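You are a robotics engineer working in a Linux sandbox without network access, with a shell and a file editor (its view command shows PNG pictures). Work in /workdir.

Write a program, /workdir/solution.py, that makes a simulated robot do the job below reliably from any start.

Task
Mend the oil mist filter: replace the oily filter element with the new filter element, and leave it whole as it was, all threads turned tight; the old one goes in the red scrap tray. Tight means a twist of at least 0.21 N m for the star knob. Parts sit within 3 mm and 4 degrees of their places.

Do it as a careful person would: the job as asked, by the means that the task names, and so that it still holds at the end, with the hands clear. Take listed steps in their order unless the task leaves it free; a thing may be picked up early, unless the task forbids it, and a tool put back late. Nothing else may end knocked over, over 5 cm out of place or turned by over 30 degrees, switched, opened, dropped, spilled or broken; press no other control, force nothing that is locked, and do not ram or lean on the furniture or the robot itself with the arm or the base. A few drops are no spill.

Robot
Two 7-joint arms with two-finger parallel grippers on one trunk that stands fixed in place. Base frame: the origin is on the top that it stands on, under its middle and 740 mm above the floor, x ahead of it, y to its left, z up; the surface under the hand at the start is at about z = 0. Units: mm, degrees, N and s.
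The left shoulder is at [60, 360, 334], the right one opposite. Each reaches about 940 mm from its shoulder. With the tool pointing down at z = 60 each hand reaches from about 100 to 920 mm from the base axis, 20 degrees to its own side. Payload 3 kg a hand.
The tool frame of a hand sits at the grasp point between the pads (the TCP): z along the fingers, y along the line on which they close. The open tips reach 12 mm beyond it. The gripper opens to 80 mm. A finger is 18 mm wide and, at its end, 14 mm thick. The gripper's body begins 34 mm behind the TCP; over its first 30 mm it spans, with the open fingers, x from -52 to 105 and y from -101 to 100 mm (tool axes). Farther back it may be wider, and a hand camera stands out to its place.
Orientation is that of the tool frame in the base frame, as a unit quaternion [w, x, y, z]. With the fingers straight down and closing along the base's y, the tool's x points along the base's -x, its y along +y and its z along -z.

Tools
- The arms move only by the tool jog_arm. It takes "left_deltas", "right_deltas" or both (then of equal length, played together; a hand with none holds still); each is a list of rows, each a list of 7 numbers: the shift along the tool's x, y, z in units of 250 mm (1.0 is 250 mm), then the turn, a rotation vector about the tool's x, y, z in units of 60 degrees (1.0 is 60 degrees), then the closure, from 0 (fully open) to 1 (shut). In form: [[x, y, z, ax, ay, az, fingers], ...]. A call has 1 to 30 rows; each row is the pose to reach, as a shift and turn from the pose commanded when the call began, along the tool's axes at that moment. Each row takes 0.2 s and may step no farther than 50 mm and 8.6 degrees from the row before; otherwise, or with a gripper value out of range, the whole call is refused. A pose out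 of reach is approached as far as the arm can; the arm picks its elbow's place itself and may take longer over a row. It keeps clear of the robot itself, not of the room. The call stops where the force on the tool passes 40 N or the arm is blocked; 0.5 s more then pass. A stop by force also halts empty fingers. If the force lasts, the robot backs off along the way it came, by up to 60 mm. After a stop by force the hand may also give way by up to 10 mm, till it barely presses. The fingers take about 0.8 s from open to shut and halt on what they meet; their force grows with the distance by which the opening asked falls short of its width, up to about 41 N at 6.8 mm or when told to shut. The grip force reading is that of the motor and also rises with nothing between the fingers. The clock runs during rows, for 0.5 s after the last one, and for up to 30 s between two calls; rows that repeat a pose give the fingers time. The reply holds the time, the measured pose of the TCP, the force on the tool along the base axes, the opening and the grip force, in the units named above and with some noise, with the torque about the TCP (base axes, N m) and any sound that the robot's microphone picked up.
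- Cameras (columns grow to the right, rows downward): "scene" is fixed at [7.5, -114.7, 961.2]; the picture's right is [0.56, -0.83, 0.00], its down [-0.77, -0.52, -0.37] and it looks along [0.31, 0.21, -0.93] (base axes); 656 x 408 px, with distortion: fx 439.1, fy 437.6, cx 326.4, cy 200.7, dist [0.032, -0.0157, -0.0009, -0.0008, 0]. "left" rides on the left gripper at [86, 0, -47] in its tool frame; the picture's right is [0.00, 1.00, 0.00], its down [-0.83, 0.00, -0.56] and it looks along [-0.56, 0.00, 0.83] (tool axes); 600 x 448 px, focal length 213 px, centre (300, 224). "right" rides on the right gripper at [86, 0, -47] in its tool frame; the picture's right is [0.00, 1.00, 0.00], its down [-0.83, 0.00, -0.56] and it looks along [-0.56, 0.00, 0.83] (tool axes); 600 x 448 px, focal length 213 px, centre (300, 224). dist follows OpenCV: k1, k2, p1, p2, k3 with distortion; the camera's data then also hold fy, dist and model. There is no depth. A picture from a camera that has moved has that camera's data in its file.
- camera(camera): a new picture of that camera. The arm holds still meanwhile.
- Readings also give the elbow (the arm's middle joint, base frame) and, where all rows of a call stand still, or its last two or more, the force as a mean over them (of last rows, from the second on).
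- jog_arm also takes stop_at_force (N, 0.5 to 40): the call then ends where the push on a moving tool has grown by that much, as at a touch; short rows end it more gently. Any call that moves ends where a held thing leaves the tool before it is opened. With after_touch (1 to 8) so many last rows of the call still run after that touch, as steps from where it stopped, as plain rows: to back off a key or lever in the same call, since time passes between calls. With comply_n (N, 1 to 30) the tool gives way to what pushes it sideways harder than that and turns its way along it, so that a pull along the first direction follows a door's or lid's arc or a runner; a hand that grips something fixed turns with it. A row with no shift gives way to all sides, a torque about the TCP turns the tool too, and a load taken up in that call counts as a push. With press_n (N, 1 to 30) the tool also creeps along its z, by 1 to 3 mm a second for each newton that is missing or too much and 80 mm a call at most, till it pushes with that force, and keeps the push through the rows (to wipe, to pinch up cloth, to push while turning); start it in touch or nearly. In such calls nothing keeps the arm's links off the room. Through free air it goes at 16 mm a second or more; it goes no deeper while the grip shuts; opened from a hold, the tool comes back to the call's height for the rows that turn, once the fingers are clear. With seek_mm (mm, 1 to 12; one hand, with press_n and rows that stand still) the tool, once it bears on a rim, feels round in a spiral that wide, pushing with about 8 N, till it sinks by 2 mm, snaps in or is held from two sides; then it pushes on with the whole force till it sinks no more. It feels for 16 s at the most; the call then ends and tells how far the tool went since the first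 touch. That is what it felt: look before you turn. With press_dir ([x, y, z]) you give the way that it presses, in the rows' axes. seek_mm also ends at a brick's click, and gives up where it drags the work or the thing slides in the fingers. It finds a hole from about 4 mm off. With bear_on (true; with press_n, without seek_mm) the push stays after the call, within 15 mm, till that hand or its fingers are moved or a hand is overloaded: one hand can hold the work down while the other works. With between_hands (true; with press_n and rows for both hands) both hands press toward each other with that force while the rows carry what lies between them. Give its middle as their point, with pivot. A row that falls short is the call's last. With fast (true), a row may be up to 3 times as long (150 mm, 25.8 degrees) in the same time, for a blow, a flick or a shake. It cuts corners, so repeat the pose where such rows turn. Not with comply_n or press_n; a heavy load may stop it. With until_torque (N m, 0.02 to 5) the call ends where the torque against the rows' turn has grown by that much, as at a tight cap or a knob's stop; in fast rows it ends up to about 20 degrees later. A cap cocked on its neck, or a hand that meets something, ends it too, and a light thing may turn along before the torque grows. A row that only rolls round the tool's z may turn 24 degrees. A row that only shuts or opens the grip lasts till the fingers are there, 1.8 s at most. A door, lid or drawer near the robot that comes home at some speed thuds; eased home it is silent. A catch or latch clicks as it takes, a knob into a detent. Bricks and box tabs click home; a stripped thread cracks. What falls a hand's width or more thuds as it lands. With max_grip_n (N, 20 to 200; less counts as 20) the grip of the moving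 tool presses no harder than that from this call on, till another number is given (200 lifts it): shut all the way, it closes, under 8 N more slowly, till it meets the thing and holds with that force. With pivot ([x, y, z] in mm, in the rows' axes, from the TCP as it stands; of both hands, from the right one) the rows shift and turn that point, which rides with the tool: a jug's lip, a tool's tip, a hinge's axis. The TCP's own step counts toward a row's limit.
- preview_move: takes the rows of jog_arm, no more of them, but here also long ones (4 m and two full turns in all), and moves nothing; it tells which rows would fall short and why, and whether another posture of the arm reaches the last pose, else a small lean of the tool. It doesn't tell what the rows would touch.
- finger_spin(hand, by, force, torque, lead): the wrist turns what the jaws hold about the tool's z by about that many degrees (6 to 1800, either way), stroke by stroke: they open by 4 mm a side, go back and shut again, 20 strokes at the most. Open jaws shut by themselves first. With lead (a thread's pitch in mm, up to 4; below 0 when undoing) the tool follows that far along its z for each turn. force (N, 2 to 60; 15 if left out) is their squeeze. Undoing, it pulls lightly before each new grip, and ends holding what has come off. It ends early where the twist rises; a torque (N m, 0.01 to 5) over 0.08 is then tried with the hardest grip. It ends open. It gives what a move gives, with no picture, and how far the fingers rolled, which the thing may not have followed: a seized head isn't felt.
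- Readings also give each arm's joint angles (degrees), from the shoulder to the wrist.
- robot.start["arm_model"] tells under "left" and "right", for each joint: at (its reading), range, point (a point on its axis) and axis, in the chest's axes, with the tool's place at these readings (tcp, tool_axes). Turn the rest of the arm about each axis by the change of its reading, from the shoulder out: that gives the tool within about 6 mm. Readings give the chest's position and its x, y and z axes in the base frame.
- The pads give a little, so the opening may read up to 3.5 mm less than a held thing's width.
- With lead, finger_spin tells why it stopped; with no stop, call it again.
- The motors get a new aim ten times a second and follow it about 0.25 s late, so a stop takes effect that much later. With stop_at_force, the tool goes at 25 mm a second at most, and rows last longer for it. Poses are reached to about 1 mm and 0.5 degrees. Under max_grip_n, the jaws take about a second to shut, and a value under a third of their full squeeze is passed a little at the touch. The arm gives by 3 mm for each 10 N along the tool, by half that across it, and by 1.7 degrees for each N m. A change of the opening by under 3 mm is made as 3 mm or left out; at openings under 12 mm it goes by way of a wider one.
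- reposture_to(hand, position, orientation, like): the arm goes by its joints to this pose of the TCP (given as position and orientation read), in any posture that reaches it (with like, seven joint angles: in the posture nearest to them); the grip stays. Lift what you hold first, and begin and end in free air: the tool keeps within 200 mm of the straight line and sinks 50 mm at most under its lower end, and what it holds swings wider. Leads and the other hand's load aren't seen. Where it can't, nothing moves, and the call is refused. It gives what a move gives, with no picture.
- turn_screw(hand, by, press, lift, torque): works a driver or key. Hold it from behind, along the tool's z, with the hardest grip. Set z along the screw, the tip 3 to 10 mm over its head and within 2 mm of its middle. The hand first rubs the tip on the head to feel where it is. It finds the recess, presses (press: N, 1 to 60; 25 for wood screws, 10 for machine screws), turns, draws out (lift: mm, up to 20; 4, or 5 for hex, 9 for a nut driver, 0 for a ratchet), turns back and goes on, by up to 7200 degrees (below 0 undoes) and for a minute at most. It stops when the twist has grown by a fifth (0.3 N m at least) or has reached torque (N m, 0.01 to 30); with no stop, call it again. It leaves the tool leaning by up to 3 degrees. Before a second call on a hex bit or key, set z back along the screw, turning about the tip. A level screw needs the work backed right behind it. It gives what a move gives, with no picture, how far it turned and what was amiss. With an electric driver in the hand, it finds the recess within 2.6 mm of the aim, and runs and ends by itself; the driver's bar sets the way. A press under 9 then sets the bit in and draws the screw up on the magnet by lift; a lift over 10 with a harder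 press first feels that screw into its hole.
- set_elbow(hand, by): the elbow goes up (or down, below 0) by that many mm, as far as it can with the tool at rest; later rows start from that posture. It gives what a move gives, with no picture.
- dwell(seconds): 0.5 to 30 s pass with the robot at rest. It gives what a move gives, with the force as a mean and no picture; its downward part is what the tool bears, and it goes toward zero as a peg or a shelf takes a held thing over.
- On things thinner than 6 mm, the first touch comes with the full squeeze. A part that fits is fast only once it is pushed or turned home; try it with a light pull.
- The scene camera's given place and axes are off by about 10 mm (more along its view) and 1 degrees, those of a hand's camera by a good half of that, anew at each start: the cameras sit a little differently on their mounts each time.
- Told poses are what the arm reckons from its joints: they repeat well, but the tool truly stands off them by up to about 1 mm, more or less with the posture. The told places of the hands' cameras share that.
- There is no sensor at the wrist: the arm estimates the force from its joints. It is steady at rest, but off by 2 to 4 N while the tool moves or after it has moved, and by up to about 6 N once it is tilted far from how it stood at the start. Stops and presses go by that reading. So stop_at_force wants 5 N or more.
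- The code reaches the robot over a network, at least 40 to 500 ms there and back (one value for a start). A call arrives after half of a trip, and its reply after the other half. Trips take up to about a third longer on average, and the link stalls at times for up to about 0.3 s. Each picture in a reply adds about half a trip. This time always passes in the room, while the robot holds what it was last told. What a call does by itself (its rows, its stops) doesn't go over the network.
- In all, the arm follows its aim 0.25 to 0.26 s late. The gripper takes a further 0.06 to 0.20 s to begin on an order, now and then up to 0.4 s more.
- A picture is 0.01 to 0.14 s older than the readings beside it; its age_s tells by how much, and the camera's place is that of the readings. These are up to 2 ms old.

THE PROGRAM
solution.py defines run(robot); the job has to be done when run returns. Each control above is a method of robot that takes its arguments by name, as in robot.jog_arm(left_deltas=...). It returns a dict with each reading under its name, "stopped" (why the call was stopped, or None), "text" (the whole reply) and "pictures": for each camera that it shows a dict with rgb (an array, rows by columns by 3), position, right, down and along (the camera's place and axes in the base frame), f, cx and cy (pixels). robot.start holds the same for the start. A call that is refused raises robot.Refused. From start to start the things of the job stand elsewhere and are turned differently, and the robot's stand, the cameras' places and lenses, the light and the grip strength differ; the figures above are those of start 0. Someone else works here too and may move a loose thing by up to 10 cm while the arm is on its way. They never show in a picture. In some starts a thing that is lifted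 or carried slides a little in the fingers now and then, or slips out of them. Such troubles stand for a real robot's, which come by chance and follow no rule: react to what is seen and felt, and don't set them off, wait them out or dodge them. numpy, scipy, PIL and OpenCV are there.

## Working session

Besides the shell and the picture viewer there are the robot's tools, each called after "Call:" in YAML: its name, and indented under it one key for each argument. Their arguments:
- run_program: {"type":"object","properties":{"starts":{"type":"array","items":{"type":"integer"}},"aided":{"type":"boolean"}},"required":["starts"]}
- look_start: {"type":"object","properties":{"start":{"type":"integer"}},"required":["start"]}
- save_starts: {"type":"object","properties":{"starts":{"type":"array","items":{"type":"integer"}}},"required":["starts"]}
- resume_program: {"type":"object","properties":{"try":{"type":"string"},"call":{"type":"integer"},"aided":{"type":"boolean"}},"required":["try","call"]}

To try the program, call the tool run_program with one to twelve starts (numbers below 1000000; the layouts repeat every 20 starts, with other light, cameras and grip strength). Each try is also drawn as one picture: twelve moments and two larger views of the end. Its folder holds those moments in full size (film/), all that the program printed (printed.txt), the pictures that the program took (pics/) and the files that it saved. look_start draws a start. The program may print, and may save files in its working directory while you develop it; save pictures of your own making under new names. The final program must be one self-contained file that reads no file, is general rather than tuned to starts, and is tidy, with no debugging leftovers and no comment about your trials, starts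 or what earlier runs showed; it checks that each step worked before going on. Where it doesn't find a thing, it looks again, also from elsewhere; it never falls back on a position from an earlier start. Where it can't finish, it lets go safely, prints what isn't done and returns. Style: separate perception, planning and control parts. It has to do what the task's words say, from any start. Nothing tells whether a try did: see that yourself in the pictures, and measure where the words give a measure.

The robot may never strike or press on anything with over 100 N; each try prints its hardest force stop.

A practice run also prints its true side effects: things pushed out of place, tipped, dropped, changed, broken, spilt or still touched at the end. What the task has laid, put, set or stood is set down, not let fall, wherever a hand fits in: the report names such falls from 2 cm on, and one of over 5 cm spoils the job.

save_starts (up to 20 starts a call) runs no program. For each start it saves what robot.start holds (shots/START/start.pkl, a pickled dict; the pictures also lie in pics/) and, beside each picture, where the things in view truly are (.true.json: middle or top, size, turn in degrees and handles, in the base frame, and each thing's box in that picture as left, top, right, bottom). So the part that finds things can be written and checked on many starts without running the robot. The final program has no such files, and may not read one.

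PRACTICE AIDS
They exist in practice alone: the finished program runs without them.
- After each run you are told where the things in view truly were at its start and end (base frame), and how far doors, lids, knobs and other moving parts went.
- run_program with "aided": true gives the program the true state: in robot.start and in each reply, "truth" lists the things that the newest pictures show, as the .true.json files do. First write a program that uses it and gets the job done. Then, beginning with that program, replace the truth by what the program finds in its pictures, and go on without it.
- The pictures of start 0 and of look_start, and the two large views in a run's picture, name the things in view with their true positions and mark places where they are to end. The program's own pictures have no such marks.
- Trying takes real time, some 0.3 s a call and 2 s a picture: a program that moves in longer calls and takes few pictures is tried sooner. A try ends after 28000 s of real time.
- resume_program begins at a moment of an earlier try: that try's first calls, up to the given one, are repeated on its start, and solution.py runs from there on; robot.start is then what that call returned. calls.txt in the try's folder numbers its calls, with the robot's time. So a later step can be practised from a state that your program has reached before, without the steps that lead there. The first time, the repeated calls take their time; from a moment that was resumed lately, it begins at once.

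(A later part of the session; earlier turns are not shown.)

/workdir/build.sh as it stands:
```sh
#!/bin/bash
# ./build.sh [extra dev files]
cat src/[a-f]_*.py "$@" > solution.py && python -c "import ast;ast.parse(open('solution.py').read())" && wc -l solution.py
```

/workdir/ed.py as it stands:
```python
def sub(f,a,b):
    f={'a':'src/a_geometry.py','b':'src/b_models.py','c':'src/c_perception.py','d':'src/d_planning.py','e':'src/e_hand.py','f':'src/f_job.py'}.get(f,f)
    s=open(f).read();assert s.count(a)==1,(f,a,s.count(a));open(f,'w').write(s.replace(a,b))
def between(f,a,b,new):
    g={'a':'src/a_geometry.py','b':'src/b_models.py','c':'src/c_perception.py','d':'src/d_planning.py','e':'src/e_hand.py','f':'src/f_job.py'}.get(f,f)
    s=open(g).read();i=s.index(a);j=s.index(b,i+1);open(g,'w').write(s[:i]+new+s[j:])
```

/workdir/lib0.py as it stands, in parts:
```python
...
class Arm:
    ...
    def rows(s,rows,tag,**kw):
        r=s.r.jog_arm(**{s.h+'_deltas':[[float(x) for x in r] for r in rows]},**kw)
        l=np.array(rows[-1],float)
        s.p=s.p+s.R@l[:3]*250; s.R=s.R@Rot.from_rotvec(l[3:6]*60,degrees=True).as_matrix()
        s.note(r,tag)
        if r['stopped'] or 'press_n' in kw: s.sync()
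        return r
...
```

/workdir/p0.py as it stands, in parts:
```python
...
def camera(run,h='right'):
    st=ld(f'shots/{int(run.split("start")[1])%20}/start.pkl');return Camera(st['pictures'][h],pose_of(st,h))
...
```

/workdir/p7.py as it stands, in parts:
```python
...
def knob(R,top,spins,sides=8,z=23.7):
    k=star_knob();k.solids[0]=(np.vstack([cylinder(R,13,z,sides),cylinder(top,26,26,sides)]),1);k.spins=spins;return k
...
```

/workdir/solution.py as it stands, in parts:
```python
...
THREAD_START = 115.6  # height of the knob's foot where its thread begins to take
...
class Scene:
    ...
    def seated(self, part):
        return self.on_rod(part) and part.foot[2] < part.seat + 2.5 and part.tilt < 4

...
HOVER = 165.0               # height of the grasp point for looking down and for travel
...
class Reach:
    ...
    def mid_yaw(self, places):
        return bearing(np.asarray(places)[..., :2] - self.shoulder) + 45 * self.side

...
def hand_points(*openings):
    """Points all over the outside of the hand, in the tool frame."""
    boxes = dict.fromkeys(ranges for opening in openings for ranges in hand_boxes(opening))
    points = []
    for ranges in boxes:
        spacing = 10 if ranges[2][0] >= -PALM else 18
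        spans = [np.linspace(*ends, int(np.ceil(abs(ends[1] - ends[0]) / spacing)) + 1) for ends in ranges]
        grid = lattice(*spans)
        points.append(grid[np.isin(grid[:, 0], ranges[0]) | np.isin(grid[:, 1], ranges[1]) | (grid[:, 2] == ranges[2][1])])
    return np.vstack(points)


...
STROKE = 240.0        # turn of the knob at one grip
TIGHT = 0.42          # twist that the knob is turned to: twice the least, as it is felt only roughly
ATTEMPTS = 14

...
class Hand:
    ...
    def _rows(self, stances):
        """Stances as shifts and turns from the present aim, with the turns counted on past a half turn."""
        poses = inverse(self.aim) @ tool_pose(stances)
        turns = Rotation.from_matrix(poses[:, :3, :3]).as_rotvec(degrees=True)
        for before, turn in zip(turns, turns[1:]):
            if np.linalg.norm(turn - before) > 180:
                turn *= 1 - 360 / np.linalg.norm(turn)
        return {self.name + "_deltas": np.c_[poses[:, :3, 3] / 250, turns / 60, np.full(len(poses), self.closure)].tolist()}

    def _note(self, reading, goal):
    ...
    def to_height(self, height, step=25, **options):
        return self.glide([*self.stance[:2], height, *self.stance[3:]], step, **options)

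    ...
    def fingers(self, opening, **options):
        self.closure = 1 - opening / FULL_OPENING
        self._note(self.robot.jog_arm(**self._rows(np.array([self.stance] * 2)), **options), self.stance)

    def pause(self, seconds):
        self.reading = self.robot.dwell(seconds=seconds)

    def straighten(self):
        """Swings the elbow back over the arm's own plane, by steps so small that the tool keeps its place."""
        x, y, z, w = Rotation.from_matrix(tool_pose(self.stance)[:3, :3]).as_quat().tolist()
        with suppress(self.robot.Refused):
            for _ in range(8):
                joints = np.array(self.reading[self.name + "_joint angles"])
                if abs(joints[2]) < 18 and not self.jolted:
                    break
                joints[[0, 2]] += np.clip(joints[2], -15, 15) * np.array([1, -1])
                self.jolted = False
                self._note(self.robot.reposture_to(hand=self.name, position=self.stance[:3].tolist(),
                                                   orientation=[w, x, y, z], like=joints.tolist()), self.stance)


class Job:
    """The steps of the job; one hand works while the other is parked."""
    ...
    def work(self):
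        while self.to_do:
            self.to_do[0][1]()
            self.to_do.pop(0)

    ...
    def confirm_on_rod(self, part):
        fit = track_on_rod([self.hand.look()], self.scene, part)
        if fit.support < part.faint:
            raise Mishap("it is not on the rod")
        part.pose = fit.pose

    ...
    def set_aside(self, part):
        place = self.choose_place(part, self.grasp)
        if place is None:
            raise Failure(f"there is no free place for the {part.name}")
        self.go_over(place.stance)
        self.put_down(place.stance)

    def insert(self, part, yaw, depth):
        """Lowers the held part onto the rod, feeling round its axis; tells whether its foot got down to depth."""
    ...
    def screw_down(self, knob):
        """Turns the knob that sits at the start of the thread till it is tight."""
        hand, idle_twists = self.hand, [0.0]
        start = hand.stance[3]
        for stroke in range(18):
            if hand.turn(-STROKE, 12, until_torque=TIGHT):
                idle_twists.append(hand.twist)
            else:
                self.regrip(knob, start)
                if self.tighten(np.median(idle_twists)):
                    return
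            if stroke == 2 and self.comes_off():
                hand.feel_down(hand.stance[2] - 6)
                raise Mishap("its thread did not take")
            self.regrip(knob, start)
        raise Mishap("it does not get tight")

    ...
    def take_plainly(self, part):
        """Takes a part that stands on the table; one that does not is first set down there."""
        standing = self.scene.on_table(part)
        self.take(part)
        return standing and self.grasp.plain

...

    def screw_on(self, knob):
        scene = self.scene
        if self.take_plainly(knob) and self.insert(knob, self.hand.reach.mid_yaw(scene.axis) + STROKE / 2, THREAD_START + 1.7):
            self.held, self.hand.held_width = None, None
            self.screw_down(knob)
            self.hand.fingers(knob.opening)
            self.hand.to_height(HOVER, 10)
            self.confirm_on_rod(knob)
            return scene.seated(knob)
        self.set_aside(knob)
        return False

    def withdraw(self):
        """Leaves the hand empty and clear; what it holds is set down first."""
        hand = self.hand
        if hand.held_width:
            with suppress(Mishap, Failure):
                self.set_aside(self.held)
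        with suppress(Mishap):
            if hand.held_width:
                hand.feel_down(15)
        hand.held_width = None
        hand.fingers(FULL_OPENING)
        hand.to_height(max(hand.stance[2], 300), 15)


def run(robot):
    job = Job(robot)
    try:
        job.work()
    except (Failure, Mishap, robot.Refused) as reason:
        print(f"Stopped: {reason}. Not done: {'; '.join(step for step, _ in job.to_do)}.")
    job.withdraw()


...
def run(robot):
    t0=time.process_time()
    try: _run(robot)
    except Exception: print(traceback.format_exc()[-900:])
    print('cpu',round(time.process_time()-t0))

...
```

```bash
cd /workdir; for r in 032_start57 032_start49 031_start59; do grep -a "^\[\|tighten\|torque" runs/$r/log.txt | tail -7 | cut -c1-420 | sed 's/closed star knob//; s/the commanded pose.*\] goal/ goal/'; echo; done
```

```text
[-240 -0.06]1178  31.7 [310.   50.  130.8] 38.8
[-3 -0.08][-3 -0.10][-3 -0.03][-3 -0.02][-3 -0.01][-3 -0.01][-3 -0.05][-3 -0.11][-3 -0.04][-3 -0.02][-3 -0.11][-3 0.03][-3 -0.06][-3 0.08][-3 -0.08][-3 -0.19][-3 -0.06][-3 -0.16][-3 -0.04][-3 -0.00][-3 -0.09][-3 0.02][-3 -0.11][-3 -0.13][-3 -0.08][-3 -0.01][-3 -0.18][-3 -0.17][-3 -0.10][-3 0.04][-3 0.08][-3 -0.09][-3 -0.15][-3 -0.12][-3 -0.19][-3 -0.15][-3 -0.08][-3 -0.07][-3 -0.12][-3 -0.10]1212 tighten (np.float64(
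[-240 -0.06]1233  31.4 [310.1  49.8 129.8] 38.6
[-240 0.00]1246  31.4 [310.   50.1 129.7] 39.2
1253   stop right stopped in row 19 (right hand): the torque grew by the amount asked;  goal [309.8  50.2 128.5 -16.3   0. ] [0.11, 0.09, -0.24] []
[-240 -0.12]1261  32.0 [310.2  50.  129.1] 38.8
[-3 0.10][-3 0.15][-3 0.27][-3 0.30][-3 0.20][-3 0.41][-3 0.38][-3 0.42][-3 0.38][-3 0.38][-3 0.34][-3 0.36][-3 0.42][-3 0.41][-3 0.57]1274 tighten (np.float64(-0.017009461638672226),) True

[-240 0.14]1054  31.4 [310.1  99.1 130.2] 28.8
[-240 0.00]1068  31.4 [310.3  99.4 129.1] 29.0
[-240 -0.06]1081  31.5 [309.9  99.4 128.6] 28.6
[-240 -0.01]1096  31.5 [310.2  99.6 128. ] 28.8
1097   stop right stopped in row 4 (right hand): the torque grew by the amount asked;  goal [310.2  99.7 127.5 -13.6   0. ] [-0.6, -0.49, -0.26] []
[-240 -0.13]1104  31.5 [310.2  99.5 127.6] 28.2
[-3 0.43][-3 0.55][-3 0.57][-3 0.58]1107 tighten (np.float64(-0.005470615447370826),) True

[-240 -0.05]1324  32.3 [310.1  49.6 130. ] 32.8
[-240 -0.05]1339  32.3 [310.   49.8 129.9] 32.8
[-240 -0.02]1354  32.3 [310.   49.3 128.8] 33.3
[-240 -0.01]1368  32.3 [310.2  49.6 128.2] 32.7
1370   stop right stopped in row 3 (right hand): the torque grew by the amount asked;  goal [310.2  49.8 127.7 -16.4   0. ] [-0.27, 0.46, -0.15] []
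[-240 -0.07]1378  32.3 [310.2  49.6 127.9] 32.8
[-3 0.62][-3 0.74][-3 0.87]1381 tighten (np.float64(-0.017363728377548668),) True
```

```bash
cd /workdir; ./build.sh; awk 'length>120{print FILENAME":"FNR": "length}' src/*.py; python - <<'E'
import ast,re,collections
s=open('solution.py').read();t=ast.parse(s)
names=collections.Counter(re.findall(r'[A-Za-z_]\w*',s))
defs=[n.name for n in ast.walk(t) if isinstance(n,(ast.FunctionDef,ast.ClassDef))]+[x.id for n in ast.walk(t) if isinstance(n,ast.Assign) for tg in n.targets for x in ast.walk(tg) if isinstance(x,ast.Name)]+[a.asname or a.name for n in ast.walk(t) if isinstance(n,(ast.Import,ast.ImportFrom)) for a in n.names]+[n.target.id for n in ast.walk(t) if isinstance(n,ast.AnnAssign)]
print([d for d in defs if names[d]<2])
for f in ast.walk(t):
    if isinstance(f,ast.FunctionDef):
        st={x.id for x in ast.walk(f) if isinstance(x,ast.Name) and isinstance(x.ctx,ast.Store)}|{a.arg for a in f.args.args};ld={x.id for x in ast.walk(f) if isinstance(x,ast.Name) and isinstance(x.ctx,ast.Load)}
        u=st-ld-{'_','self'}
        if u: print(f.name,u)
E
grep -n "print\|truth\|open(" solution.py
```

```text
1499 solution.py
src/d_planning.py:55: 123
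src/e_hand.py:63: 124
src/f_job.py:466: 127
['pause']
698:def footprint(corners):
710:            heights[footprint(moved(scene.tray.pose, scene.tray.corners))] = scene.tray.height
712:            heights[footprint(moved(scene.tray.pose, scene.tray.corners * 0.88))] = TRAY_FLOOR + load
714:            heights = np.maximum(heights, footprint(corners) * corners[:, 2].max())
1040:                print(f"The {part.name}: {mishap}.")
1498:        print(f"Stopped: {reason}. Not done: {'; '.join(step for step, _ in job.to_do)}.")
```

```bash
cd /workdir; cat > /tmp/e.py <<'E'
from ed import *
between('e','    def pause(','    def straighten','')
sub('d','''        points.append(grid[np.isin(grid[:, 0], ranges[0]) | np.isin(grid[:, 1], ranges[1]) | (grid[:, 2] == ranges[2][1])])
''','''        x, y, z = grid.T
        points.append(grid[np.isin(x, ranges[0]) | np.isin(y, ranges[1]) | (z == ranges[2][1])])
''')
sub('e','''        return {self.name + "_deltas": np.c_[poses[:, :3, 3] / 250, turns / 60, np.full(len(poses), self.closure)].tolist()}
''','''        rows = np.c_[poses[:, :3, 3] / 250, turns / 60, np.full(len(poses), self.closure)]
        return {self.name + "_deltas": rows.tolist()}
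''')
between('f','    def screw_on(','    def withdraw','''    def screw_on(self, knob):
        scene = self.scene
        if self.take_plainly(knob):
            hand = self.hand
            if self.insert(knob, hand.reach.mid_yaw(scene.axis) + STROKE / 2, THREAD_START + 1.7):
                self.held, hand.held_width = None, None
                self.screw_down(knob)
                hand.fingers(knob.opening)
                hand.to_height(HOVER, 10)
                self.confirm_on_rod(knob)
                return scene.seated(knob)
        self.set_aside(knob)
        return False

''')
sub('f','''def run(robot):
    job = Job(robot)
    try:
        job.work()
    except (Failure, Mishap, robot.Refused) as reason:
''','''def run(robot):
    """Does the job; whatever may stop it, the hand lets go safely."""
    job = Job(robot)
    try:
        job.work()
        print("The filter has its new element and is tight; the oily element is in the scrap tray.")
    except Exception as reason:
''')
sub('f','            with suppress(Mishap, Failure):\n                self.set_aside(self.held)','            with suppress(Mishap, Failure, hand.robot.Refused):\n                self.set_aside(self.held)')
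E
PYTHONPATH=. python /tmp/e.py; ./build.sh; awk 'length>120{print FILENAME":"FNR": "length}' src/*.py; tail -32 solution.py; cp solution.py final_v1.py
```

```text
1502 solution.py
                self.held, hand.held_width = None, None
                self.screw_down(knob)
                hand.fingers(knob.opening)
                hand.to_height(HOVER, 10)
                self.confirm_on_rod(knob)
                return scene.seated(knob)
        self.set_aside(knob)
        return False

    def withdraw(self):
        """Leaves the hand empty and clear; what it holds is set down first."""
        hand = self.hand
        if hand.held_width:
            with suppress(Mishap, Failure, hand.robot.Refused):
                self.set_aside(self.held)
        with suppress(Mishap):
            if hand.held_width:
                hand.feel_down(15)
        hand.held_width = None
        hand.fingers(FULL_OPENING)
        hand.to_height(max(hand.stance[2], 300), 15)


def run(robot):
    """Does the job; whatever may stop it, the hand lets go safely."""
    job = Job(robot)
    try:
        job.work()
        print("The filter has its new element and is tight; the oily element is in the scrap tray.")
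    except Exception as reason:
        print(f"Stopped: {reason}. Not done: {'; '.join(step for step, _ in job.to_do)}.")
    job.withdraw()
```

Call:
run_program:
  starts: [100,101,102,103,104,105,106,107,108,109]

```text
start 100: the program ran to its end; ended at 820 s after 399 calls; force stops 0; side effects: none; picture: runs/033_start100/film.png
truly, at the start (base frame, mm): new filter element middle [329.0, 193.0, 28.0], turned 135.0 degrees; pressure disc middle [260.0, 0.0, 95.0], turned -90.0 degrees; filter dome middle [260.0, 0.0, 72.0], turned -90.0 degrees; star knob middle [260.0, 0.0, 122.0], turned -90.0 degrees; oily filter element middle [260.0, 0.0, 62.0], turned -90.0 degrees; filter leaflet middle [529.0, -18.0, 133.0], turned -100.0 degrees
truly, at the end (base frame, mm): new filter element middle [260.0, 0.0, 62.0], turned 105.0 degrees; pressure disc middle [260.0, -1.0, 95.0], turned -87.0 degrees; filter dome middle [260.0, 1.0, 72.0], turned -92.0 degrees; star knob middle [260.0, 0.0, 122.0], turned 116.0 degrees; oily filter element middle [302.0, -157.0, 32.0], turned -155.0 degrees; tray top [291.0, -182.0, 4.0], turned -116.0 degrees; filter leaflet middle [529.0, -18.0, 133.0], turned -100.0 degrees; red scrap tray middle [291.0, -182.0, 14.0], turned -116.0 degrees
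The filter has its new element and is tight; the oily element is in the scrap tray.

start 101: the program ran to its end; ended at 776 s after 460 calls; force stops 0; side effects: none; picture: runs/033_start101/film.png
truly, at the start (base frame, mm): new filter element middle [197.0, 122.0, 28.0], turned 12.0 degrees; pressure disc middle [260.0, -100.0, 95.0], turned -90.0 degrees; filter dome middle [260.0, -100.0, 72.0], turned -90.0 degrees; star knob middle [260.0, -100.0, 122.0], turned -90.0 degrees; oily filter element middle [260.0, -100.0, 62.0], turned -90.0 degrees; filter leaflet middle [514.0, 33.0, 133.0], turned -103.0 degrees; red scrap tray middle [254.0, -282.0, 14.0], turned -95.0 degrees; yellow sensor middle [370.0, -632.0, 46.0], turned -90.0 degrees; adapter flange middle [285.0, -575.0, 15.0], turned -90.0 degrees
truly, at the end (base frame, mm): new filter element middle [260.0, -100.0, 62.0], turned -10.0 degrees; pressure disc middle [260.0, -100.0, 95.0], turned -43.0 degrees; filter dome middle [260.0, -99.0, 72.0], turned -99.0 degrees; star knob middle [260.0, -100.0, 122.0], turned 105.0 degrees; oily filter element middle [253.0, -279.0, 32.0], turned -97.0 degrees; tray top [254.0, -282.0, 4.0], turned -95.0 degrees; red scrap tray middle [254.0, -282.0, 14.0], turned -95.0 degrees; filter leaflet middle [514.0, 33.0, 133.0], turned -103.0 degrees
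The dome: it is not where it was expected.
The filter has its new element and is tight; the oily element is in the scrap tray.

start 102: the program ran to its end; ended at 676 s after 390 calls; force stops 0; side effects: none; picture: runs/033_start102/film.png
truly, at the start (base frame, mm): new filter element middle [405.0, 127.0, 28.0], turned -73.0 degrees; pressure disc middle [310.0, 50.0, 95.0], turned -90.0 degrees; filter dome middle [310.0, 50.0, 72.0], turned -90.0 degrees; star knob middle [310.0, 50.0, 122.0], turned -90.0 degrees; oily filter element middle [310.0, 50.0, 62.0], turned -90.0 degrees; tray top [385.0, -138.0, 4.0], turned -68.0 degrees; filter leaflet middle [617.0, 140.0, 133.0], turned -88.0 degrees; red scrap tray middle [385.0, -138.0, 14.0], turned -68.0 degrees; yellow sensor middle [420.0, -482.0, 46.0], turned -90.0 degrees; adapter flange middle [335.0, -425.0, 15.0], turned -90.0 degrees
truly, at the end (base frame, mm): new filter element middle [310.0, 50.0, 62.0], turned 45.0 degrees; pressure disc middle [310.0, 49.0, 95.0], turned -96.0 degrees; filter dome middle [310.0, 51.0, 72.0], turned -85.0 degrees; star knob middle [310.0, 50.0, 122.0], turned 111.0 degrees; oily filter element middle [388.0, -137.0, 32.0], turned -115.0 degrees; tray top [385.0, -138.0, 4.0], turned -68.0 degrees; red scrap tray middle [385.0, -138.0, 14.0], turned -68.0 degrees; filter leaflet middle [617.0, 140.0, 133.0], turned -88.0 degrees
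The filter has its new element and is tight; the oily element is in the scrap tray.

start 103: the program ran to its end; ended at 930 s after 502 calls; force stops 0; side effects: none; picture: runs/033_start103/film.png
truly, at the start (base frame, mm): new filter element middle [307.0, 195.0, 28.0], turned -139.0 degrees; pressure disc middle [260.0, 0.0, 95.0], turned -90.0 degrees; filter dome middle [260.0, 0.0, 72.0], turned -90.0 degrees; star knob middle [260.0, 0.0, 122.0], turned -90.0 degrees; oily filter element middle [260.0, 0.0, 62.0], turned -90.0 degrees; tray top [295.0, -231.0, 4.0], turned -109.0 degrees; filter leaflet middle [535.0, 60.0, 133.0], turned -99.0 degrees; red scrap tray middle [295.0, -231.0, 14.0], turned -109.0 degrees
truly, at the end (base frame, mm): new filter element middle [260.0, 1.0, 62.0], turned -138.0 degrees; pressure disc middle [260.0, 0.0, 95.0], turned -75.0 degrees; filter dome middle [260.0, 1.0, 72.0], turned -85.0 degrees; star knob middle [260.0, 0.0, 122.0], turned 127.0 degrees; oily filter element middle [297.0, -231.0, 32.0], turned -98.0 degrees; tray top [295.0, -231.0, 4.0], turned -109.0 degrees; filter leaflet middle [535.0, 60.0, 133.0], turned -99.0 degrees; red scrap tray middle [295.0, -231.0, 14.0], turned -109.0 degrees
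The pressure disc: it is not where it was expected.
The filter has its new element and is tight; the oily element is in the scrap tray.

start 104: the program ran to its end; ended at 763 s after 408 calls; force stops 0; side effects: none; picture: runs/033_start104/film.png
truly, at the start (base frame, mm): new filter element middle [281.0, 253.0, 28.0], turned -144.0 degrees; pressure disc middle [310.0, 0.0, 95.0], turned -90.0 degrees; filter dome middle [310.0, 0.0, 72.0], turned -90.0 degrees; star knob middle [310.0, 0.0, 122.0], turned -90.0 degrees; oily filter element middle [310.0, 0.0, 62.0], turned -90.0 degrees; filter leaflet middle [607.0, -47.0, 133.0], turned -92.0 degrees
truly, at the end (base frame, mm): new filter element middle [310.0, 0.0, 62.0], turned -164.0 degrees; pressure disc middle [310.0, 0.0, 95.0], turned -58.0 degrees; filter dome middle [310.0, 0.0, 72.0], turned -89.0 degrees; star knob middle [310.0, 0.0, 122.0], turned 108.0 degrees; oily filter element middle [292.0, -187.0, 32.0], turned -101.0 degrees; tray top [289.0, -189.0, 4.0], turned -127.0 degrees; red scrap tray middle [289.0, -189.0, 14.0], turned -127.0 degrees; filter leaflet middle [607.0, -47.0, 133.0], turned -92.0 degrees
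The filter has its new element and is tight; the oily element is in the scrap tray.

start 105: the program ran to its end; ended at 730 s after 455 calls; force stops 0; side effects: none; picture: runs/033_start105/film.png
truly, at the start (base frame, mm): new filter element middle [171.0, -122.0, 28.0], turned -160.0 degrees; pressure disc middle [310.0, -100.0, 95.0], turned -90.0 degrees; filter dome middle [310.0, -100.0, 72.0], turned -90.0 degrees; star knob middle [310.0, -100.0, 122.0], turned -90.0 degrees; oily filter element middle [310.0, -100.0, 62.0], turned -90.0 degrees; tray top [252.0, -298.0, 4.0], turned -80.0 degrees; filter leaflet middle [615.0, -125.0, 133.0], turned -93.0 degrees; yellow sensor middle [420.0, -632.0, 46.0], turned -90.0 degrees; adapter flange middle [335.0, -575.0, 15.0], turned -90.0 degrees; vent stopper middle [420.0, -692.0, 24.0], turned -90.0 degrees; sensor stand middle [420.0, -660.0, 11.0], turned -90.0 degrees; centring ring middle [245.0, -580.0, 5.0], turned -90.0 degrees
truly, at the end (base frame, mm): new filter element middle [311.0, -100.0, 62.0], turned -148.0 degrees; pressure disc middle [310.0, -100.0, 95.0], turned -131.0 degrees; filter dome middle [311.0, -100.0, 72.0], turned -52.0 degrees; star knob middle [310.0, -100.0, 122.0], turned 138.0 degrees; oily filter element middle [255.0, -301.0, 32.0], turned -103.0 degrees; tray top [252.0, -298.0, 4.0], turned -80.0 degrees; red scrap tray middle [252.0, -298.0, 14.0], turned -80.0 degrees; filter leaflet middle [615.0, -125.0, 133.0], turned -93.0 degrees; yellow sensor middle [420.0, -632.0, 46.0], turned -90.0 degrees; adapter flange middle [335.0, -575.0, 15.0], turned -90.0 degrees; centring ring middle [245.0, -580.0, 5.0], turned -90.0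 degrees; vent stopper middle [420.0, -692.0, 24.0], turned -90.0 degrees; sensor stand middle [420.0, -660.0, 11.0], turned -90.0 degrees
The filter has its new element and is tight; the oily element is in the scrap tray.

start 106: the program ran to its end; ended at 747 s after 389 calls; force stops 0; side effects: none; picture: runs/033_start106/film.png
truly, at the start (base frame, mm): new filter element middle [164.0, 195.0, 28.0], turned -46.0 degrees; pressure disc middle [260.0, 100.0, 95.0], turned -90.0 degrees; filter dome middle [260.0, 100.0, 72.0], turned -90.0 degrees; star knob middle [260.0, 100.0, 122.0], turned -90.0 degrees; oily filter element middle [260.0, 100.0, 62.0], turned -90.0 degrees; tray top [149.0, -49.0, 4.0], turned -62.0 degrees; filter leaflet middle [524.0, 59.0, 133.0], turned -96.0 degrees
truly, at the end (base frame, mm): new filter element middle [260.0, 100.0, 62.0], turned -39.0 degrees; pressure disc middle [260.0, 100.0, 95.0], turned -91.0 degrees; filter dome middle [261.0, 100.0, 72.0], turned -92.0 degrees; star knob middle [260.0, 100.0, 122.0], turned -24.0 degrees; oily filter element middle [147.0, -46.0, 32.0], turned -61.0 degrees; tray top [149.0, -49.0, 4.0], turned -62.0 degrees; filter leaflet middle [524.0, 59.0, 133.0], turned -96.0 degrees; red scrap tray middle [149.0, -49.0, 14.0], turned -62.0 degrees
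The filter has its new element and is tight; the oily element is in the scrap tray.

start 107: the program ran to its end; ended at 780 s after 391 calls; force stops 0; side effects: none; picture: runs/033_start107/film.png
truly, at the start (base frame, mm): new filter element middle [421.0, 133.0, 28.0], turned -171.0 degrees; pressure disc middle [310.0, 50.0, 95.0], turned -90.0 degrees; filter dome middle [310.0, 50.0, 72.0], turned -90.0 degrees; star knob middle [310.0, 50.0, 122.0], turned -90.0 degrees; oily filter element middle [310.0, 50.0, 62.0], turned -90.0 degrees; tray top [306.0, -141.0, 4.0], turned -106.0 degrees; filter leaflet middle [610.0, 64.0, 133.0], turned -94.0 degrees; red scrap tray middle [306.0, -141.0, 14.0], turned -106.0 degrees
truly, at the end (base frame, mm): new filter element middle [310.0, 50.0, 62.0], turned -53.0 degrees; pressure disc middle [310.0, 50.0, 95.0], turned -68.0 degrees; filter dome middle [310.0, 51.0, 72.0], turned -87.0 degrees; star knob middle [310.0, 50.0, 122.0], turned 110.0 degrees; oily filter element middle [305.0, -142.0, 32.0], turned -107.0 degrees; tray top [306.0, -141.0, 4.0], turned -106.0 degrees; red scrap tray middle [306.0, -141.0, 14.0], turned -106.0 degrees; filter leaflet middle [610.0, 64.0, 133.0], turned -94.0 degrees
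The filter has its new element and is tight; the oily element is in the scrap tray.

start 108: the program ran to its end; ended at 835 s after 439 calls; force stops 0; side effects: none; picture: runs/033_start108/film.png
truly, at the start (base frame, mm): new filter element middle [352.0, 80.0, 28.0], turned -5.0 degrees; pressure disc middle [260.0, -50.0, 95.0], turned -90.0 degrees; filter dome middle [260.0, -50.0, 72.0], turned -90.0 degrees; star knob middle [260.0, -50.0, 122.0], turned -90.0 degrees; oily filter element middle [260.0, -50.0, 62.0], turned -90.0 degrees; tray top [240.0, -254.0, 4.0], turned -106.0 degrees; filter leaflet middle [543.0, -97.0, 133.0], turned -77.0 degrees; yellow sensor middle [370.0, -582.0, 46.0], turned -90.0 degrees; adapter flange middle [285.0, -525.0, 15.0], turned -90.0 degrees; red scrap tray middle [240.0, -254.0, 14.0], turned -106.0 degrees; sensor stand middle [370.0, -610.0, 11.0], turned -90.0 degrees; vent stopper middle [370.0, -642.0, 24.0], turned -90.0 degrees
truly, at the end (base frame, mm): new filter element middle [261.0, -50.0, 62.0], turned -98.0 degrees; pressure disc middle [260.0, -49.0, 95.0], turned -131.0 degrees; filter dome middle [261.0, -50.0, 72.0], turned 90.0 degrees; star knob middle [260.0, -50.0, 122.0], turned -101.0 degrees; oily filter element middle [242.0, -255.0, 32.0], turned -100.0 degrees; tray top [240.0, -254.0, 4.0], turned -106.0 degrees; filter leaflet middle [543.0, -97.0, 133.0], turned -77.0 degrees; red scrap tray middle [240.0, -254.0, 14.0], turned -106.0 degrees; yellow sensor middle [370.0, -582.0, 46.0], turned -90.0 degrees; vent stopper middle [370.0, -642.0, 24.0], turned -90.0 degrees; adapter flange middle [285.0, -525.0, 15.0], turned -90.0 degrees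; sensor stand middle [370.0, -610.0, 11.0], turned -90.0 degrees; centring ring middle [195.0, -530.0, 5.0], turned -90.0 degrees
The filter has its new element and is tight; the oily element is in the scrap tray.

start 109: the program ran to its end; ended at 750 s after 395 calls; force stops 0; side effects: none; picture: runs/033_start109/film.png
truly, at the start (base frame, mm): new filter element middle [178.0, 112.0, 28.0], turned 49.0 degrees; pressure disc middle [310.0, 100.0, 95.0], turned -90.0 degrees; filter dome middle [310.0, 100.0, 72.0], turned -90.0 degrees; star knob middle [310.0, 100.0, 122.0], turned -90.0 degrees; oily filter element middle [310.0, 100.0, 62.0], turned -90.0 degrees; tray top [225.0, -61.0, 4.0], turned -96.0 degrees; filter leaflet middle [581.0, 79.0, 133.0], turned -103.0 degrees; red scrap tray middle [225.0, -61.0, 14.0], turned -96.0 degrees
truly, at the end (base frame, mm): new filter element middle [310.0, 101.0, 62.0], turned 36.0 degrees; pressure disc middle [310.0, 101.0, 95.0], turned -82.0 degrees; filter dome middle [309.0, 100.0, 72.0], turned -76.0 degrees; star knob middle [310.0, 100.0, 122.0], turned 118.0 degrees; oily filter element middle [229.0, -60.0, 32.0], turned -91.0 degrees; tray top [225.0, -61.0, 4.0], turned -96.0 degrees; filter leaflet middle [581.0, 79.0, 133.0], turned -103.0 degrees; red scrap tray middle [225.0, -61.0, 14.0], turned -96.0 degrees
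The filter has its new element and is tight; the oily element is in the scrap tray.
```

```bash
cd /workdir; cat > tight.py <<'E'
import numpy as np
from scipy.spatial.transform import Rotation as R
def run(robot):
    s=robot.start;h='right' if abs(s['right_position'][2]-300)<10 else 'left'
    J=lambda rows,**k: robot.jog_arm(**{h+'_deltas':rows},**k)
    def yaw(r):
        w,x,y,z=r[h+'_orientation'];m=R.from_quat([x,y,z,w]).as_matrix();return np.degrees(np.arctan2(m[1,1],m[0,1]))
    def knob():
        return [t['yaw'] for t in robot.camera(camera=h)['truth'] if t['name']=='star knob']
    d=s[h+'_position'][2]-128.5
    J([[0,0,d*k/14/250,0,0,0,0.3] for k in [*range(1,15),14,14]]);k0=knob()
    J([[0]*6+[1]]*3,max_grip_n=20);r=J([[0]*6+[1]]*3,max_grip_n=200);y0=yaw(r);m0=r[h+'_moment'][2]
    print(h,'knob yaw before',k0,'gripped',knob(),'Mz0',m0)
    for i in range(1,15):
        r=J([[0,0,0,0,0,1.0/60,1]]*3)
        lag=(yaw(r)-y0+i*1.0+180)%360-180
        print(f"cmd {i} Mz {r[h+'_moment'][2]:.2f} lag/1.7 {lag/1.7:.2f} knob {knob()}")
    J([[0]*6+[0.3]]*4);print('released',knob())
E
cp tight.py solution.py; for s in 106 108 100; do tail -1 runs/033_start$s/calls.txt; done
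```

```text
389 747.1 s jog_arm
438 834.6 s jog_arm
399 819.4 s jog_arm
```

View /workdir/runs/033_start108/film.png

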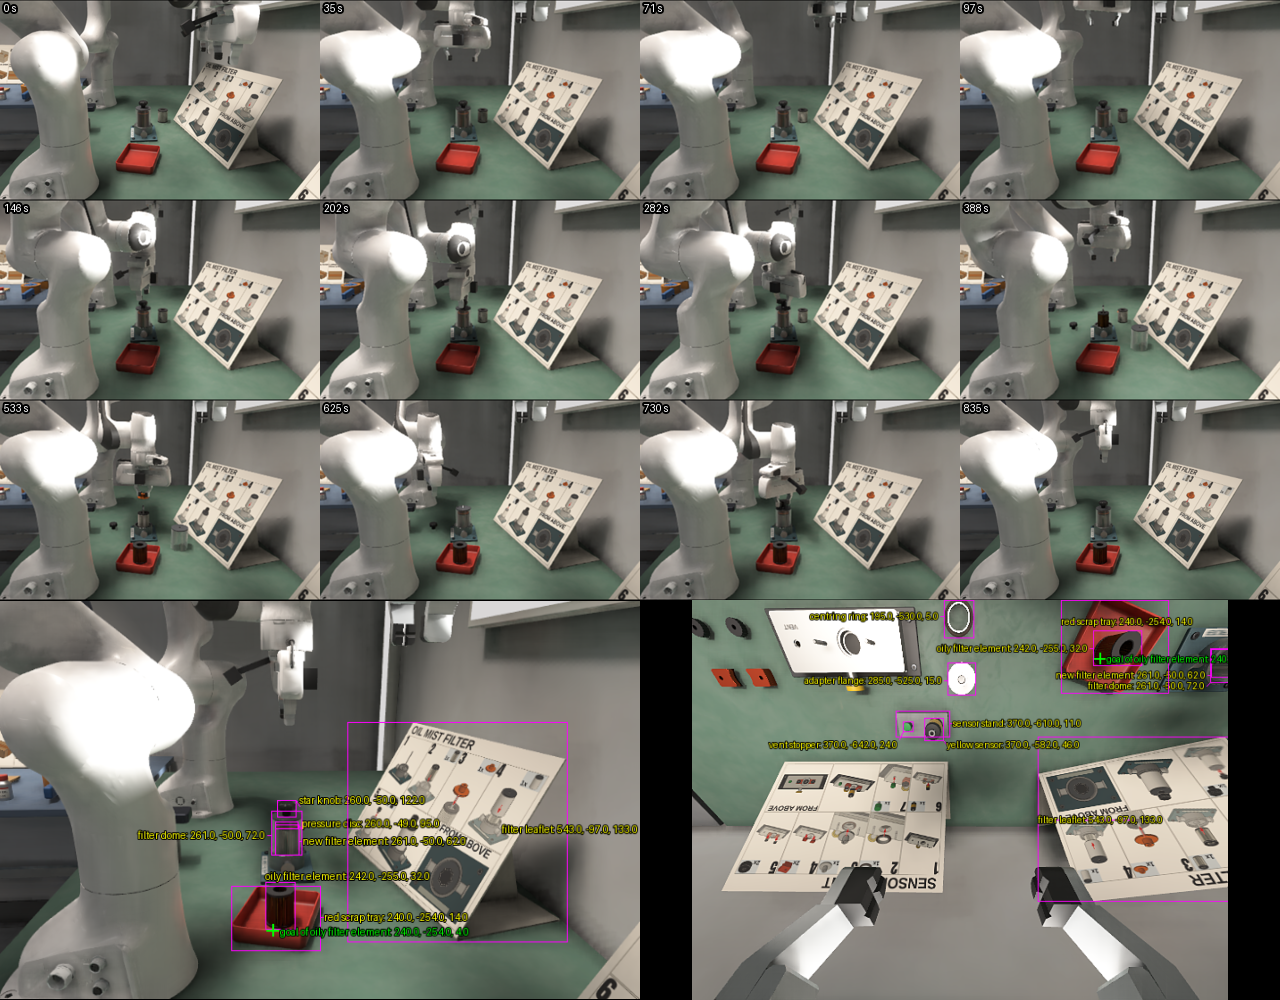

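Call:
resume_program:
  try: "033_start108"
  call: 438
  aided: true

```text
start 108: the program ran to its end; ended at 869 s after 35 calls; force stops 0; side effects: none; picture: runs/034_start108/film.png
truly, at the start (base frame, mm): new filter element middle [352.0, 80.0, 28.0], turned -5.0 degrees; pressure disc middle [260.0, -50.0, 95.0], turned -90.0 degrees; filter dome middle [260.0, -50.0, 72.0], turned -90.0 degrees; star knob middle [260.0, -50.0, 122.0], turned -90.0 degrees; oily filter element middle [260.0, -50.0, 62.0], turned -90.0 degrees; tray top [240.0, -254.0, 4.0], turned -106.0 degrees; filter leaflet middle [543.0, -97.0, 133.0], turned -77.0 degrees; yellow sensor middle [370.0, -582.0, 46.0], turned -90.0 degrees; adapter flange middle [285.0, -525.0, 15.0], turned -90.0 degrees; red scrap tray middle [240.0, -254.0, 14.0], turned -106.0 degrees; sensor stand middle [370.0, -610.0, 11.0], turned -90.0 degrees; vent stopper middle [370.0, -642.0, 24.0], turned -90.0 degrees
truly, at the end (base frame, mm): new filter element middle [261.0, -50.0, 62.0], turned -98.0 degrees; pressure disc middle [260.0, -49.0, 95.0], turned -132.0 degrees; filter dome middle [260.0, -50.0, 72.0], turned 90.0 degrees; star knob middle [260.0, -50.0, 122.0], turned -114.0 degrees; oily filter element middle [242.0, -255.0, 32.0], turned -100.0 degrees; tray top [240.0, -254.0, 4.0], turned -106.0 degrees; red scrap tray middle [240.0, -254.0, 14.0], turned -106.0 degrees; filter leaflet middle [543.0, -97.0, 133.0], turned -77.0 degrees; yellow sensor middle [370.0, -582.0, 46.0], turned -90.0 degrees; vent stopper middle [370.0, -642.0, 24.0], turned -90.0 degrees; adapter flange middle [285.0, -525.0, 15.0], turned -90.0 degrees; sensor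 stand middle [370.0, -610.0, 11.0], turned -90.0 degrees; centring ring middle [195.0, -530.0, 5.0], turned -90.0 degrees
left knob yaw before [-104.0] gripped [-104.0] Mz0 0.22
cmd 1 Mz 0.45 lag/1.7 0.32 knob [-105.0]
cmd 2 Mz 0.38 lag/1.7 0.37 knob [-106.0]
cmd 3 Mz 0.19 lag/1.7 0.35 knob [-106.0]
cmd 4 Mz 0.45 lag/1.7 0.40 knob [-107.0]
cmd 5 Mz 0.49 lag/1.7 0.38 knob [-108.0]
cmd 6 Mz 0.33 lag/1.7 0.36 knob [-108.0]
cmd 7 Mz 0.53 lag/1.7 0.54 knob [-109.0]
cmd 8 Mz 0.45 lag/1.7 0.45 knob [-110.0]
cmd 9 Mz 0.65 lag/1.7 0.50 knob [-111.0]
cmd 10 Mz 0.36 lag/1.7 0.55 knob [-111.0]
cmd 11 Mz 0.66 lag/1.7 0.33 knob [-112.0]
cmd 12 Mz 0.51 lag/1.7 0.37 knob [-113.0]
cmd 13 Mz 0.43 lag/1.7 0.48 knob [-113.0]
cmd 14 Mz 0.65 lag/1.7 0.46 knob [-114.0]
released [-114.0]
```

Call:
resume_program:
  try: "033_start106"
  call: 389
  aided: true

```text
start 106: the program ran to its end; ended at 781 s after 35 calls; force stops 0; side effects: none; picture: runs/035_start106/film.png
truly, at the start (base frame, mm): new filter element middle [164.0, 195.0, 28.0], turned -46.0 degrees; pressure disc middle [260.0, 100.0, 95.0], turned -90.0 degrees; filter dome middle [260.0, 100.0, 72.0], turned -90.0 degrees; star knob middle [260.0, 100.0, 122.0], turned -90.0 degrees; oily filter element middle [260.0, 100.0, 62.0], turned -90.0 degrees; tray top [149.0, -49.0, 4.0], turned -62.0 degrees; filter leaflet middle [524.0, 59.0, 133.0], turned -96.0 degrees
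truly, at the end (base frame, mm): new filter element middle [260.0, 100.0, 62.0], turned -39.0 degrees; pressure disc middle [260.0, 100.0, 95.0], turned -91.0 degrees; filter dome middle [261.0, 100.0, 72.0], turned -92.0 degrees; star knob middle [260.0, 100.0, 122.0], turned -33.0 degrees; oily filter element middle [147.0, -46.0, 32.0], turned -61.0 degrees; tray top [149.0, -49.0, 4.0], turned -62.0 degrees; red scrap tray middle [149.0, -49.0, 14.0], turned -62.0 degrees; filter leaflet middle [524.0, 59.0, 133.0], turned -96.0 degrees
right knob yaw before [-24.0] gripped [-24.0] Mz0 -0.02
cmd 1 Mz 0.18 lag/1.7 0.38 knob [-24.0]
cmd 2 Mz 0.11 lag/1.7 0.45 knob [-25.0]
cmd 3 Mz 0.29 lag/1.7 0.46 knob [-26.0]
cmd 4 Mz 0.19 lag/1.7 0.48 knob [-27.0]
cmd 5 Mz 0.30 lag/1.7 0.57 knob [-27.0]
cmd 6 Mz 0.24 lag/1.7 0.52 knob [-28.0]
cmd 7 Mz 0.45 lag/1.7 0.60 knob [-29.0]
cmd 8 Mz 0.50 lag/1.7 0.61 knob [-29.0]
cmd 9 Mz 0.46 lag/1.7 0.58 knob [-30.0]
cmd 10 Mz 0.50 lag/1.7 0.59 knob [-31.0]
cmd 11 Mz 0.44 lag/1.7 0.63 knob [-31.0]
cmd 12 Mz 0.64 lag/1.7 0.58 knob [-32.0]
cmd 13 Mz 0.34 lag/1.7 0.54 knob [-33.0]
cmd 14 Mz 0.44 lag/1.7 0.56 knob [-33.0]
released [-33.0]
```

```bash
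cd /workdir; cp final_v1.py solution.py; cat > tight2.py <<'E'
import numpy as np
from scipy.spatial.transform import Rotation as R
def run(robot):
    s=robot.start;h='right' if abs(s['right_position'][2]-300)<10 else 'left'
    J=lambda rows,**k: robot.jog_arm(**{h+'_deltas':rows},**k)
    def yaw(r):
        w,x,y,z=r[h+'_orientation'];m=R.from_quat([x,y,z,w]).as_matrix();return np.degrees(np.arctan2(m[1,1],m[0,1]))
    def knob():
        return [t['yaw'] for t in robot.camera(camera=h)['truth'] if t['name']=='star knob'][0]
    d=s[h+'_position'][2]-128.5
    J([[0,0,d*k/14/250,0,0,0,0.3] for k in [*range(1,15),14,14]]);k0=knob()
    J([[0]*6+[1]]*3,max_grip_n=20);r=J([[0]*6+[1]]*3,max_grip_n=200);y0=yaw(r);rows=[];cmd=0
    for p in range(3):
        n=70 if p==0 else 80
        J([[0,0,0,0,0,-n*k/10/60,1] for k in [*range(1,11),10]]);cmd-=n;a=knob()-k0
        for i in range(80):
            r=J([[0,0,0,0,0,1/60,1]]*2);cmd+=1
            went=(y0-yaw(r)+180)%360-180
            rows.append((went,r[h+'_moment'][2],(cmd-went)/1.7))
        print('pass',p,'knob from',a,'to',knob()-k0,'hand',round(went,1))
    a=np.array(rows);np.save('curve.npy',a)
    for lo in range(-70,10,10):
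        m=(a[:,0]>=lo)&(a[:,0]<lo+10);print(lo+5,a[m,1:].mean(0).round(2),(a[m,1].std()/m.sum()**.5).round(2))
    J([[0]*6+[0.3]]*4)
E
cp tight2.py solution.py
```

```text
(no output)
```

Call:
resume_program:
  try: "033_start108"
  call: 438
  aided: true

```text
start 108: the program ran to its end; ended at 1142 s after 254 calls; force stops 0; side effects: none; picture: runs/036_start108/film.png
truly, at the start (base frame, mm): new filter element middle [352.0, 80.0, 28.0], turned -5.0 degrees; pressure disc middle [260.0, -50.0, 95.0], turned -90.0 degrees; filter dome middle [260.0, -50.0, 72.0], turned -90.0 degrees; star knob middle [260.0, -50.0, 122.0], turned -90.0 degrees; oily filter element middle [260.0, -50.0, 62.0], turned -90.0 degrees; tray top [240.0, -254.0, 4.0], turned -106.0 degrees; filter leaflet middle [543.0, -97.0, 133.0], turned -77.0 degrees; yellow sensor middle [370.0, -582.0, 46.0], turned -90.0 degrees; adapter flange middle [285.0, -525.0, 15.0], turned -90.0 degrees; red scrap tray middle [240.0, -254.0, 14.0], turned -106.0 degrees; sensor stand middle [370.0, -610.0, 11.0], turned -90.0 degrees; vent stopper middle [370.0, -642.0, 24.0], turned -90.0 degrees
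truly, at the end (base frame, mm): new filter element middle [261.0, -50.0, 62.0], turned -98.0 degrees; pressure disc middle [260.0, -49.0, 95.0], turned -132.0 degrees; filter dome middle [260.0, -50.0, 72.0], turned 90.0 degrees; star knob middle [260.0, -50.0, 122.0], turned -111.0 degrees; oily filter element middle [242.0, -255.0, 32.0], turned -100.0 degrees; tray top [240.0, -254.0, 4.0], turned -106.0 degrees; red scrap tray middle [240.0, -254.0, 14.0], turned -106.0 degrees; filter leaflet middle [543.0, -97.0, 133.0], turned -77.0 degrees; yellow sensor middle [370.0, -582.0, 46.0], turned -90.0 degrees; vent stopper middle [370.0, -642.0, 24.0], turned -90.0 degrees; adapter flange middle [285.0, -525.0, 15.0], turned -90.0 degrees; sensor stand middle [370.0, -610.0, 11.0], turned -90.0 degrees; centring ring middle [195.0, -530.0, 5.0], turned -90.0 degrees
pass 0 knob from 67.0 to -7.0 hand 9.1
pass 1 knob from 67.0 to -7.0 hand 9.2
pass 2 knob from 67.0 to -7.0 hand 9.1
-65 [ 0.   -0.09] 0.01
-55 [ 0.04 -0.07] 0.01
-45 [0.05 0.  ] 0.01
-35 [0.09 0.02] 0.02
-25 [0.16 0.1 ] 0.01
-15 [0.28 0.19] 0.02
-5 [0.33 0.33] 0.02
5 [0.46 0.46] 0.02
```

Call:
resume_program:
  try: "033_start106"
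  call: 389
  aided: true

```text
start 106: the program ran to its end; ended at 1041 s after 254 calls; force stops 0; side effects: none; picture: runs/037_start106/film.png
truly, at the start (base frame, mm): new filter element middle [164.0, 195.0, 28.0], turned -46.0 degrees; pressure disc middle [260.0, 100.0, 95.0], turned -90.0 degrees; filter dome middle [260.0, 100.0, 72.0], turned -90.0 degrees; star knob middle [260.0, 100.0, 122.0], turned -90.0 degrees; oily filter element middle [260.0, 100.0, 62.0], turned -90.0 degrees; tray top [149.0, -49.0, 4.0], turned -62.0 degrees; filter leaflet middle [524.0, 59.0, 133.0], turned -96.0 degrees
truly, at the end (base frame, mm): new filter element middle [260.0, 100.0, 62.0], turned -39.0 degrees; pressure disc middle [260.0, 100.0, 95.0], turned -91.0 degrees; filter dome middle [261.0, 100.0, 72.0], turned -93.0 degrees; star knob middle [260.0, 100.0, 122.0], turned -16.0 degrees; oily filter element middle [147.0, -46.0, 32.0], turned -61.0 degrees; tray top [149.0, -49.0, 4.0], turned -62.0 degrees; red scrap tray middle [149.0, -49.0, 14.0], turned -62.0 degrees; filter leaflet middle [524.0, 59.0, 133.0], turned -96.0 degrees
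pass 0 knob from 69.0 to -4.0 hand 9.4
pass 1 knob from 75.0 to 1.0 hand 9.4
pass 2 knob from 81.0 to 8.0 hand 9.6
-65 [-0.03  0.14] 0.02
-55 [-0.02  0.14] 0.02
-45 [0.06 0.16] 0.02
-35 [0.12 0.15] 0.02
-25 [0.06 0.13] 0.01
-15 [0.12 0.21] 0.03
-5 [0.13 0.22] 0.03
5 [0.3  0.32] 0.02
```

```bash
cd /workdir; cp final_v1.py solution.py
```

```text
(no output)
```

```bash
cd /workdir; cat > /tmp/e.py <<'E'
from ed import *
sub('e','''TIGHT = 0.42          # twist that the knob is turned to: twice the least, as it is felt only roughly
''','''SNUG = 0.42           # twist that ends a quick stroke
TIGHT = 0.5           # twist that the knob is turned to: well over the least, as it is felt only roughly
''')
sub('f','until_torque=TIGHT','until_torque=SNUG')
E
PYTHONPATH=. python /tmp/e.py; ./build.sh; cp solution.py final_v2.py; diff final_v1.py final_v2.py
```

```text
1503 solution.py
871c871,872
< TIGHT = 0.42          # twist that the knob is turned to: twice the least, as it is felt only roughly
---
> SNUG = 0.42           # twist that ends a quick stroke
> TIGHT = 0.5           # twist that the knob is turned to: well over the least, as it is felt only roughly
1388c1389
<             if hand.turn(-STROKE, 12, until_torque=TIGHT):
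---
>             if hand.turn(-STROKE, 12, until_torque=SNUG):
```

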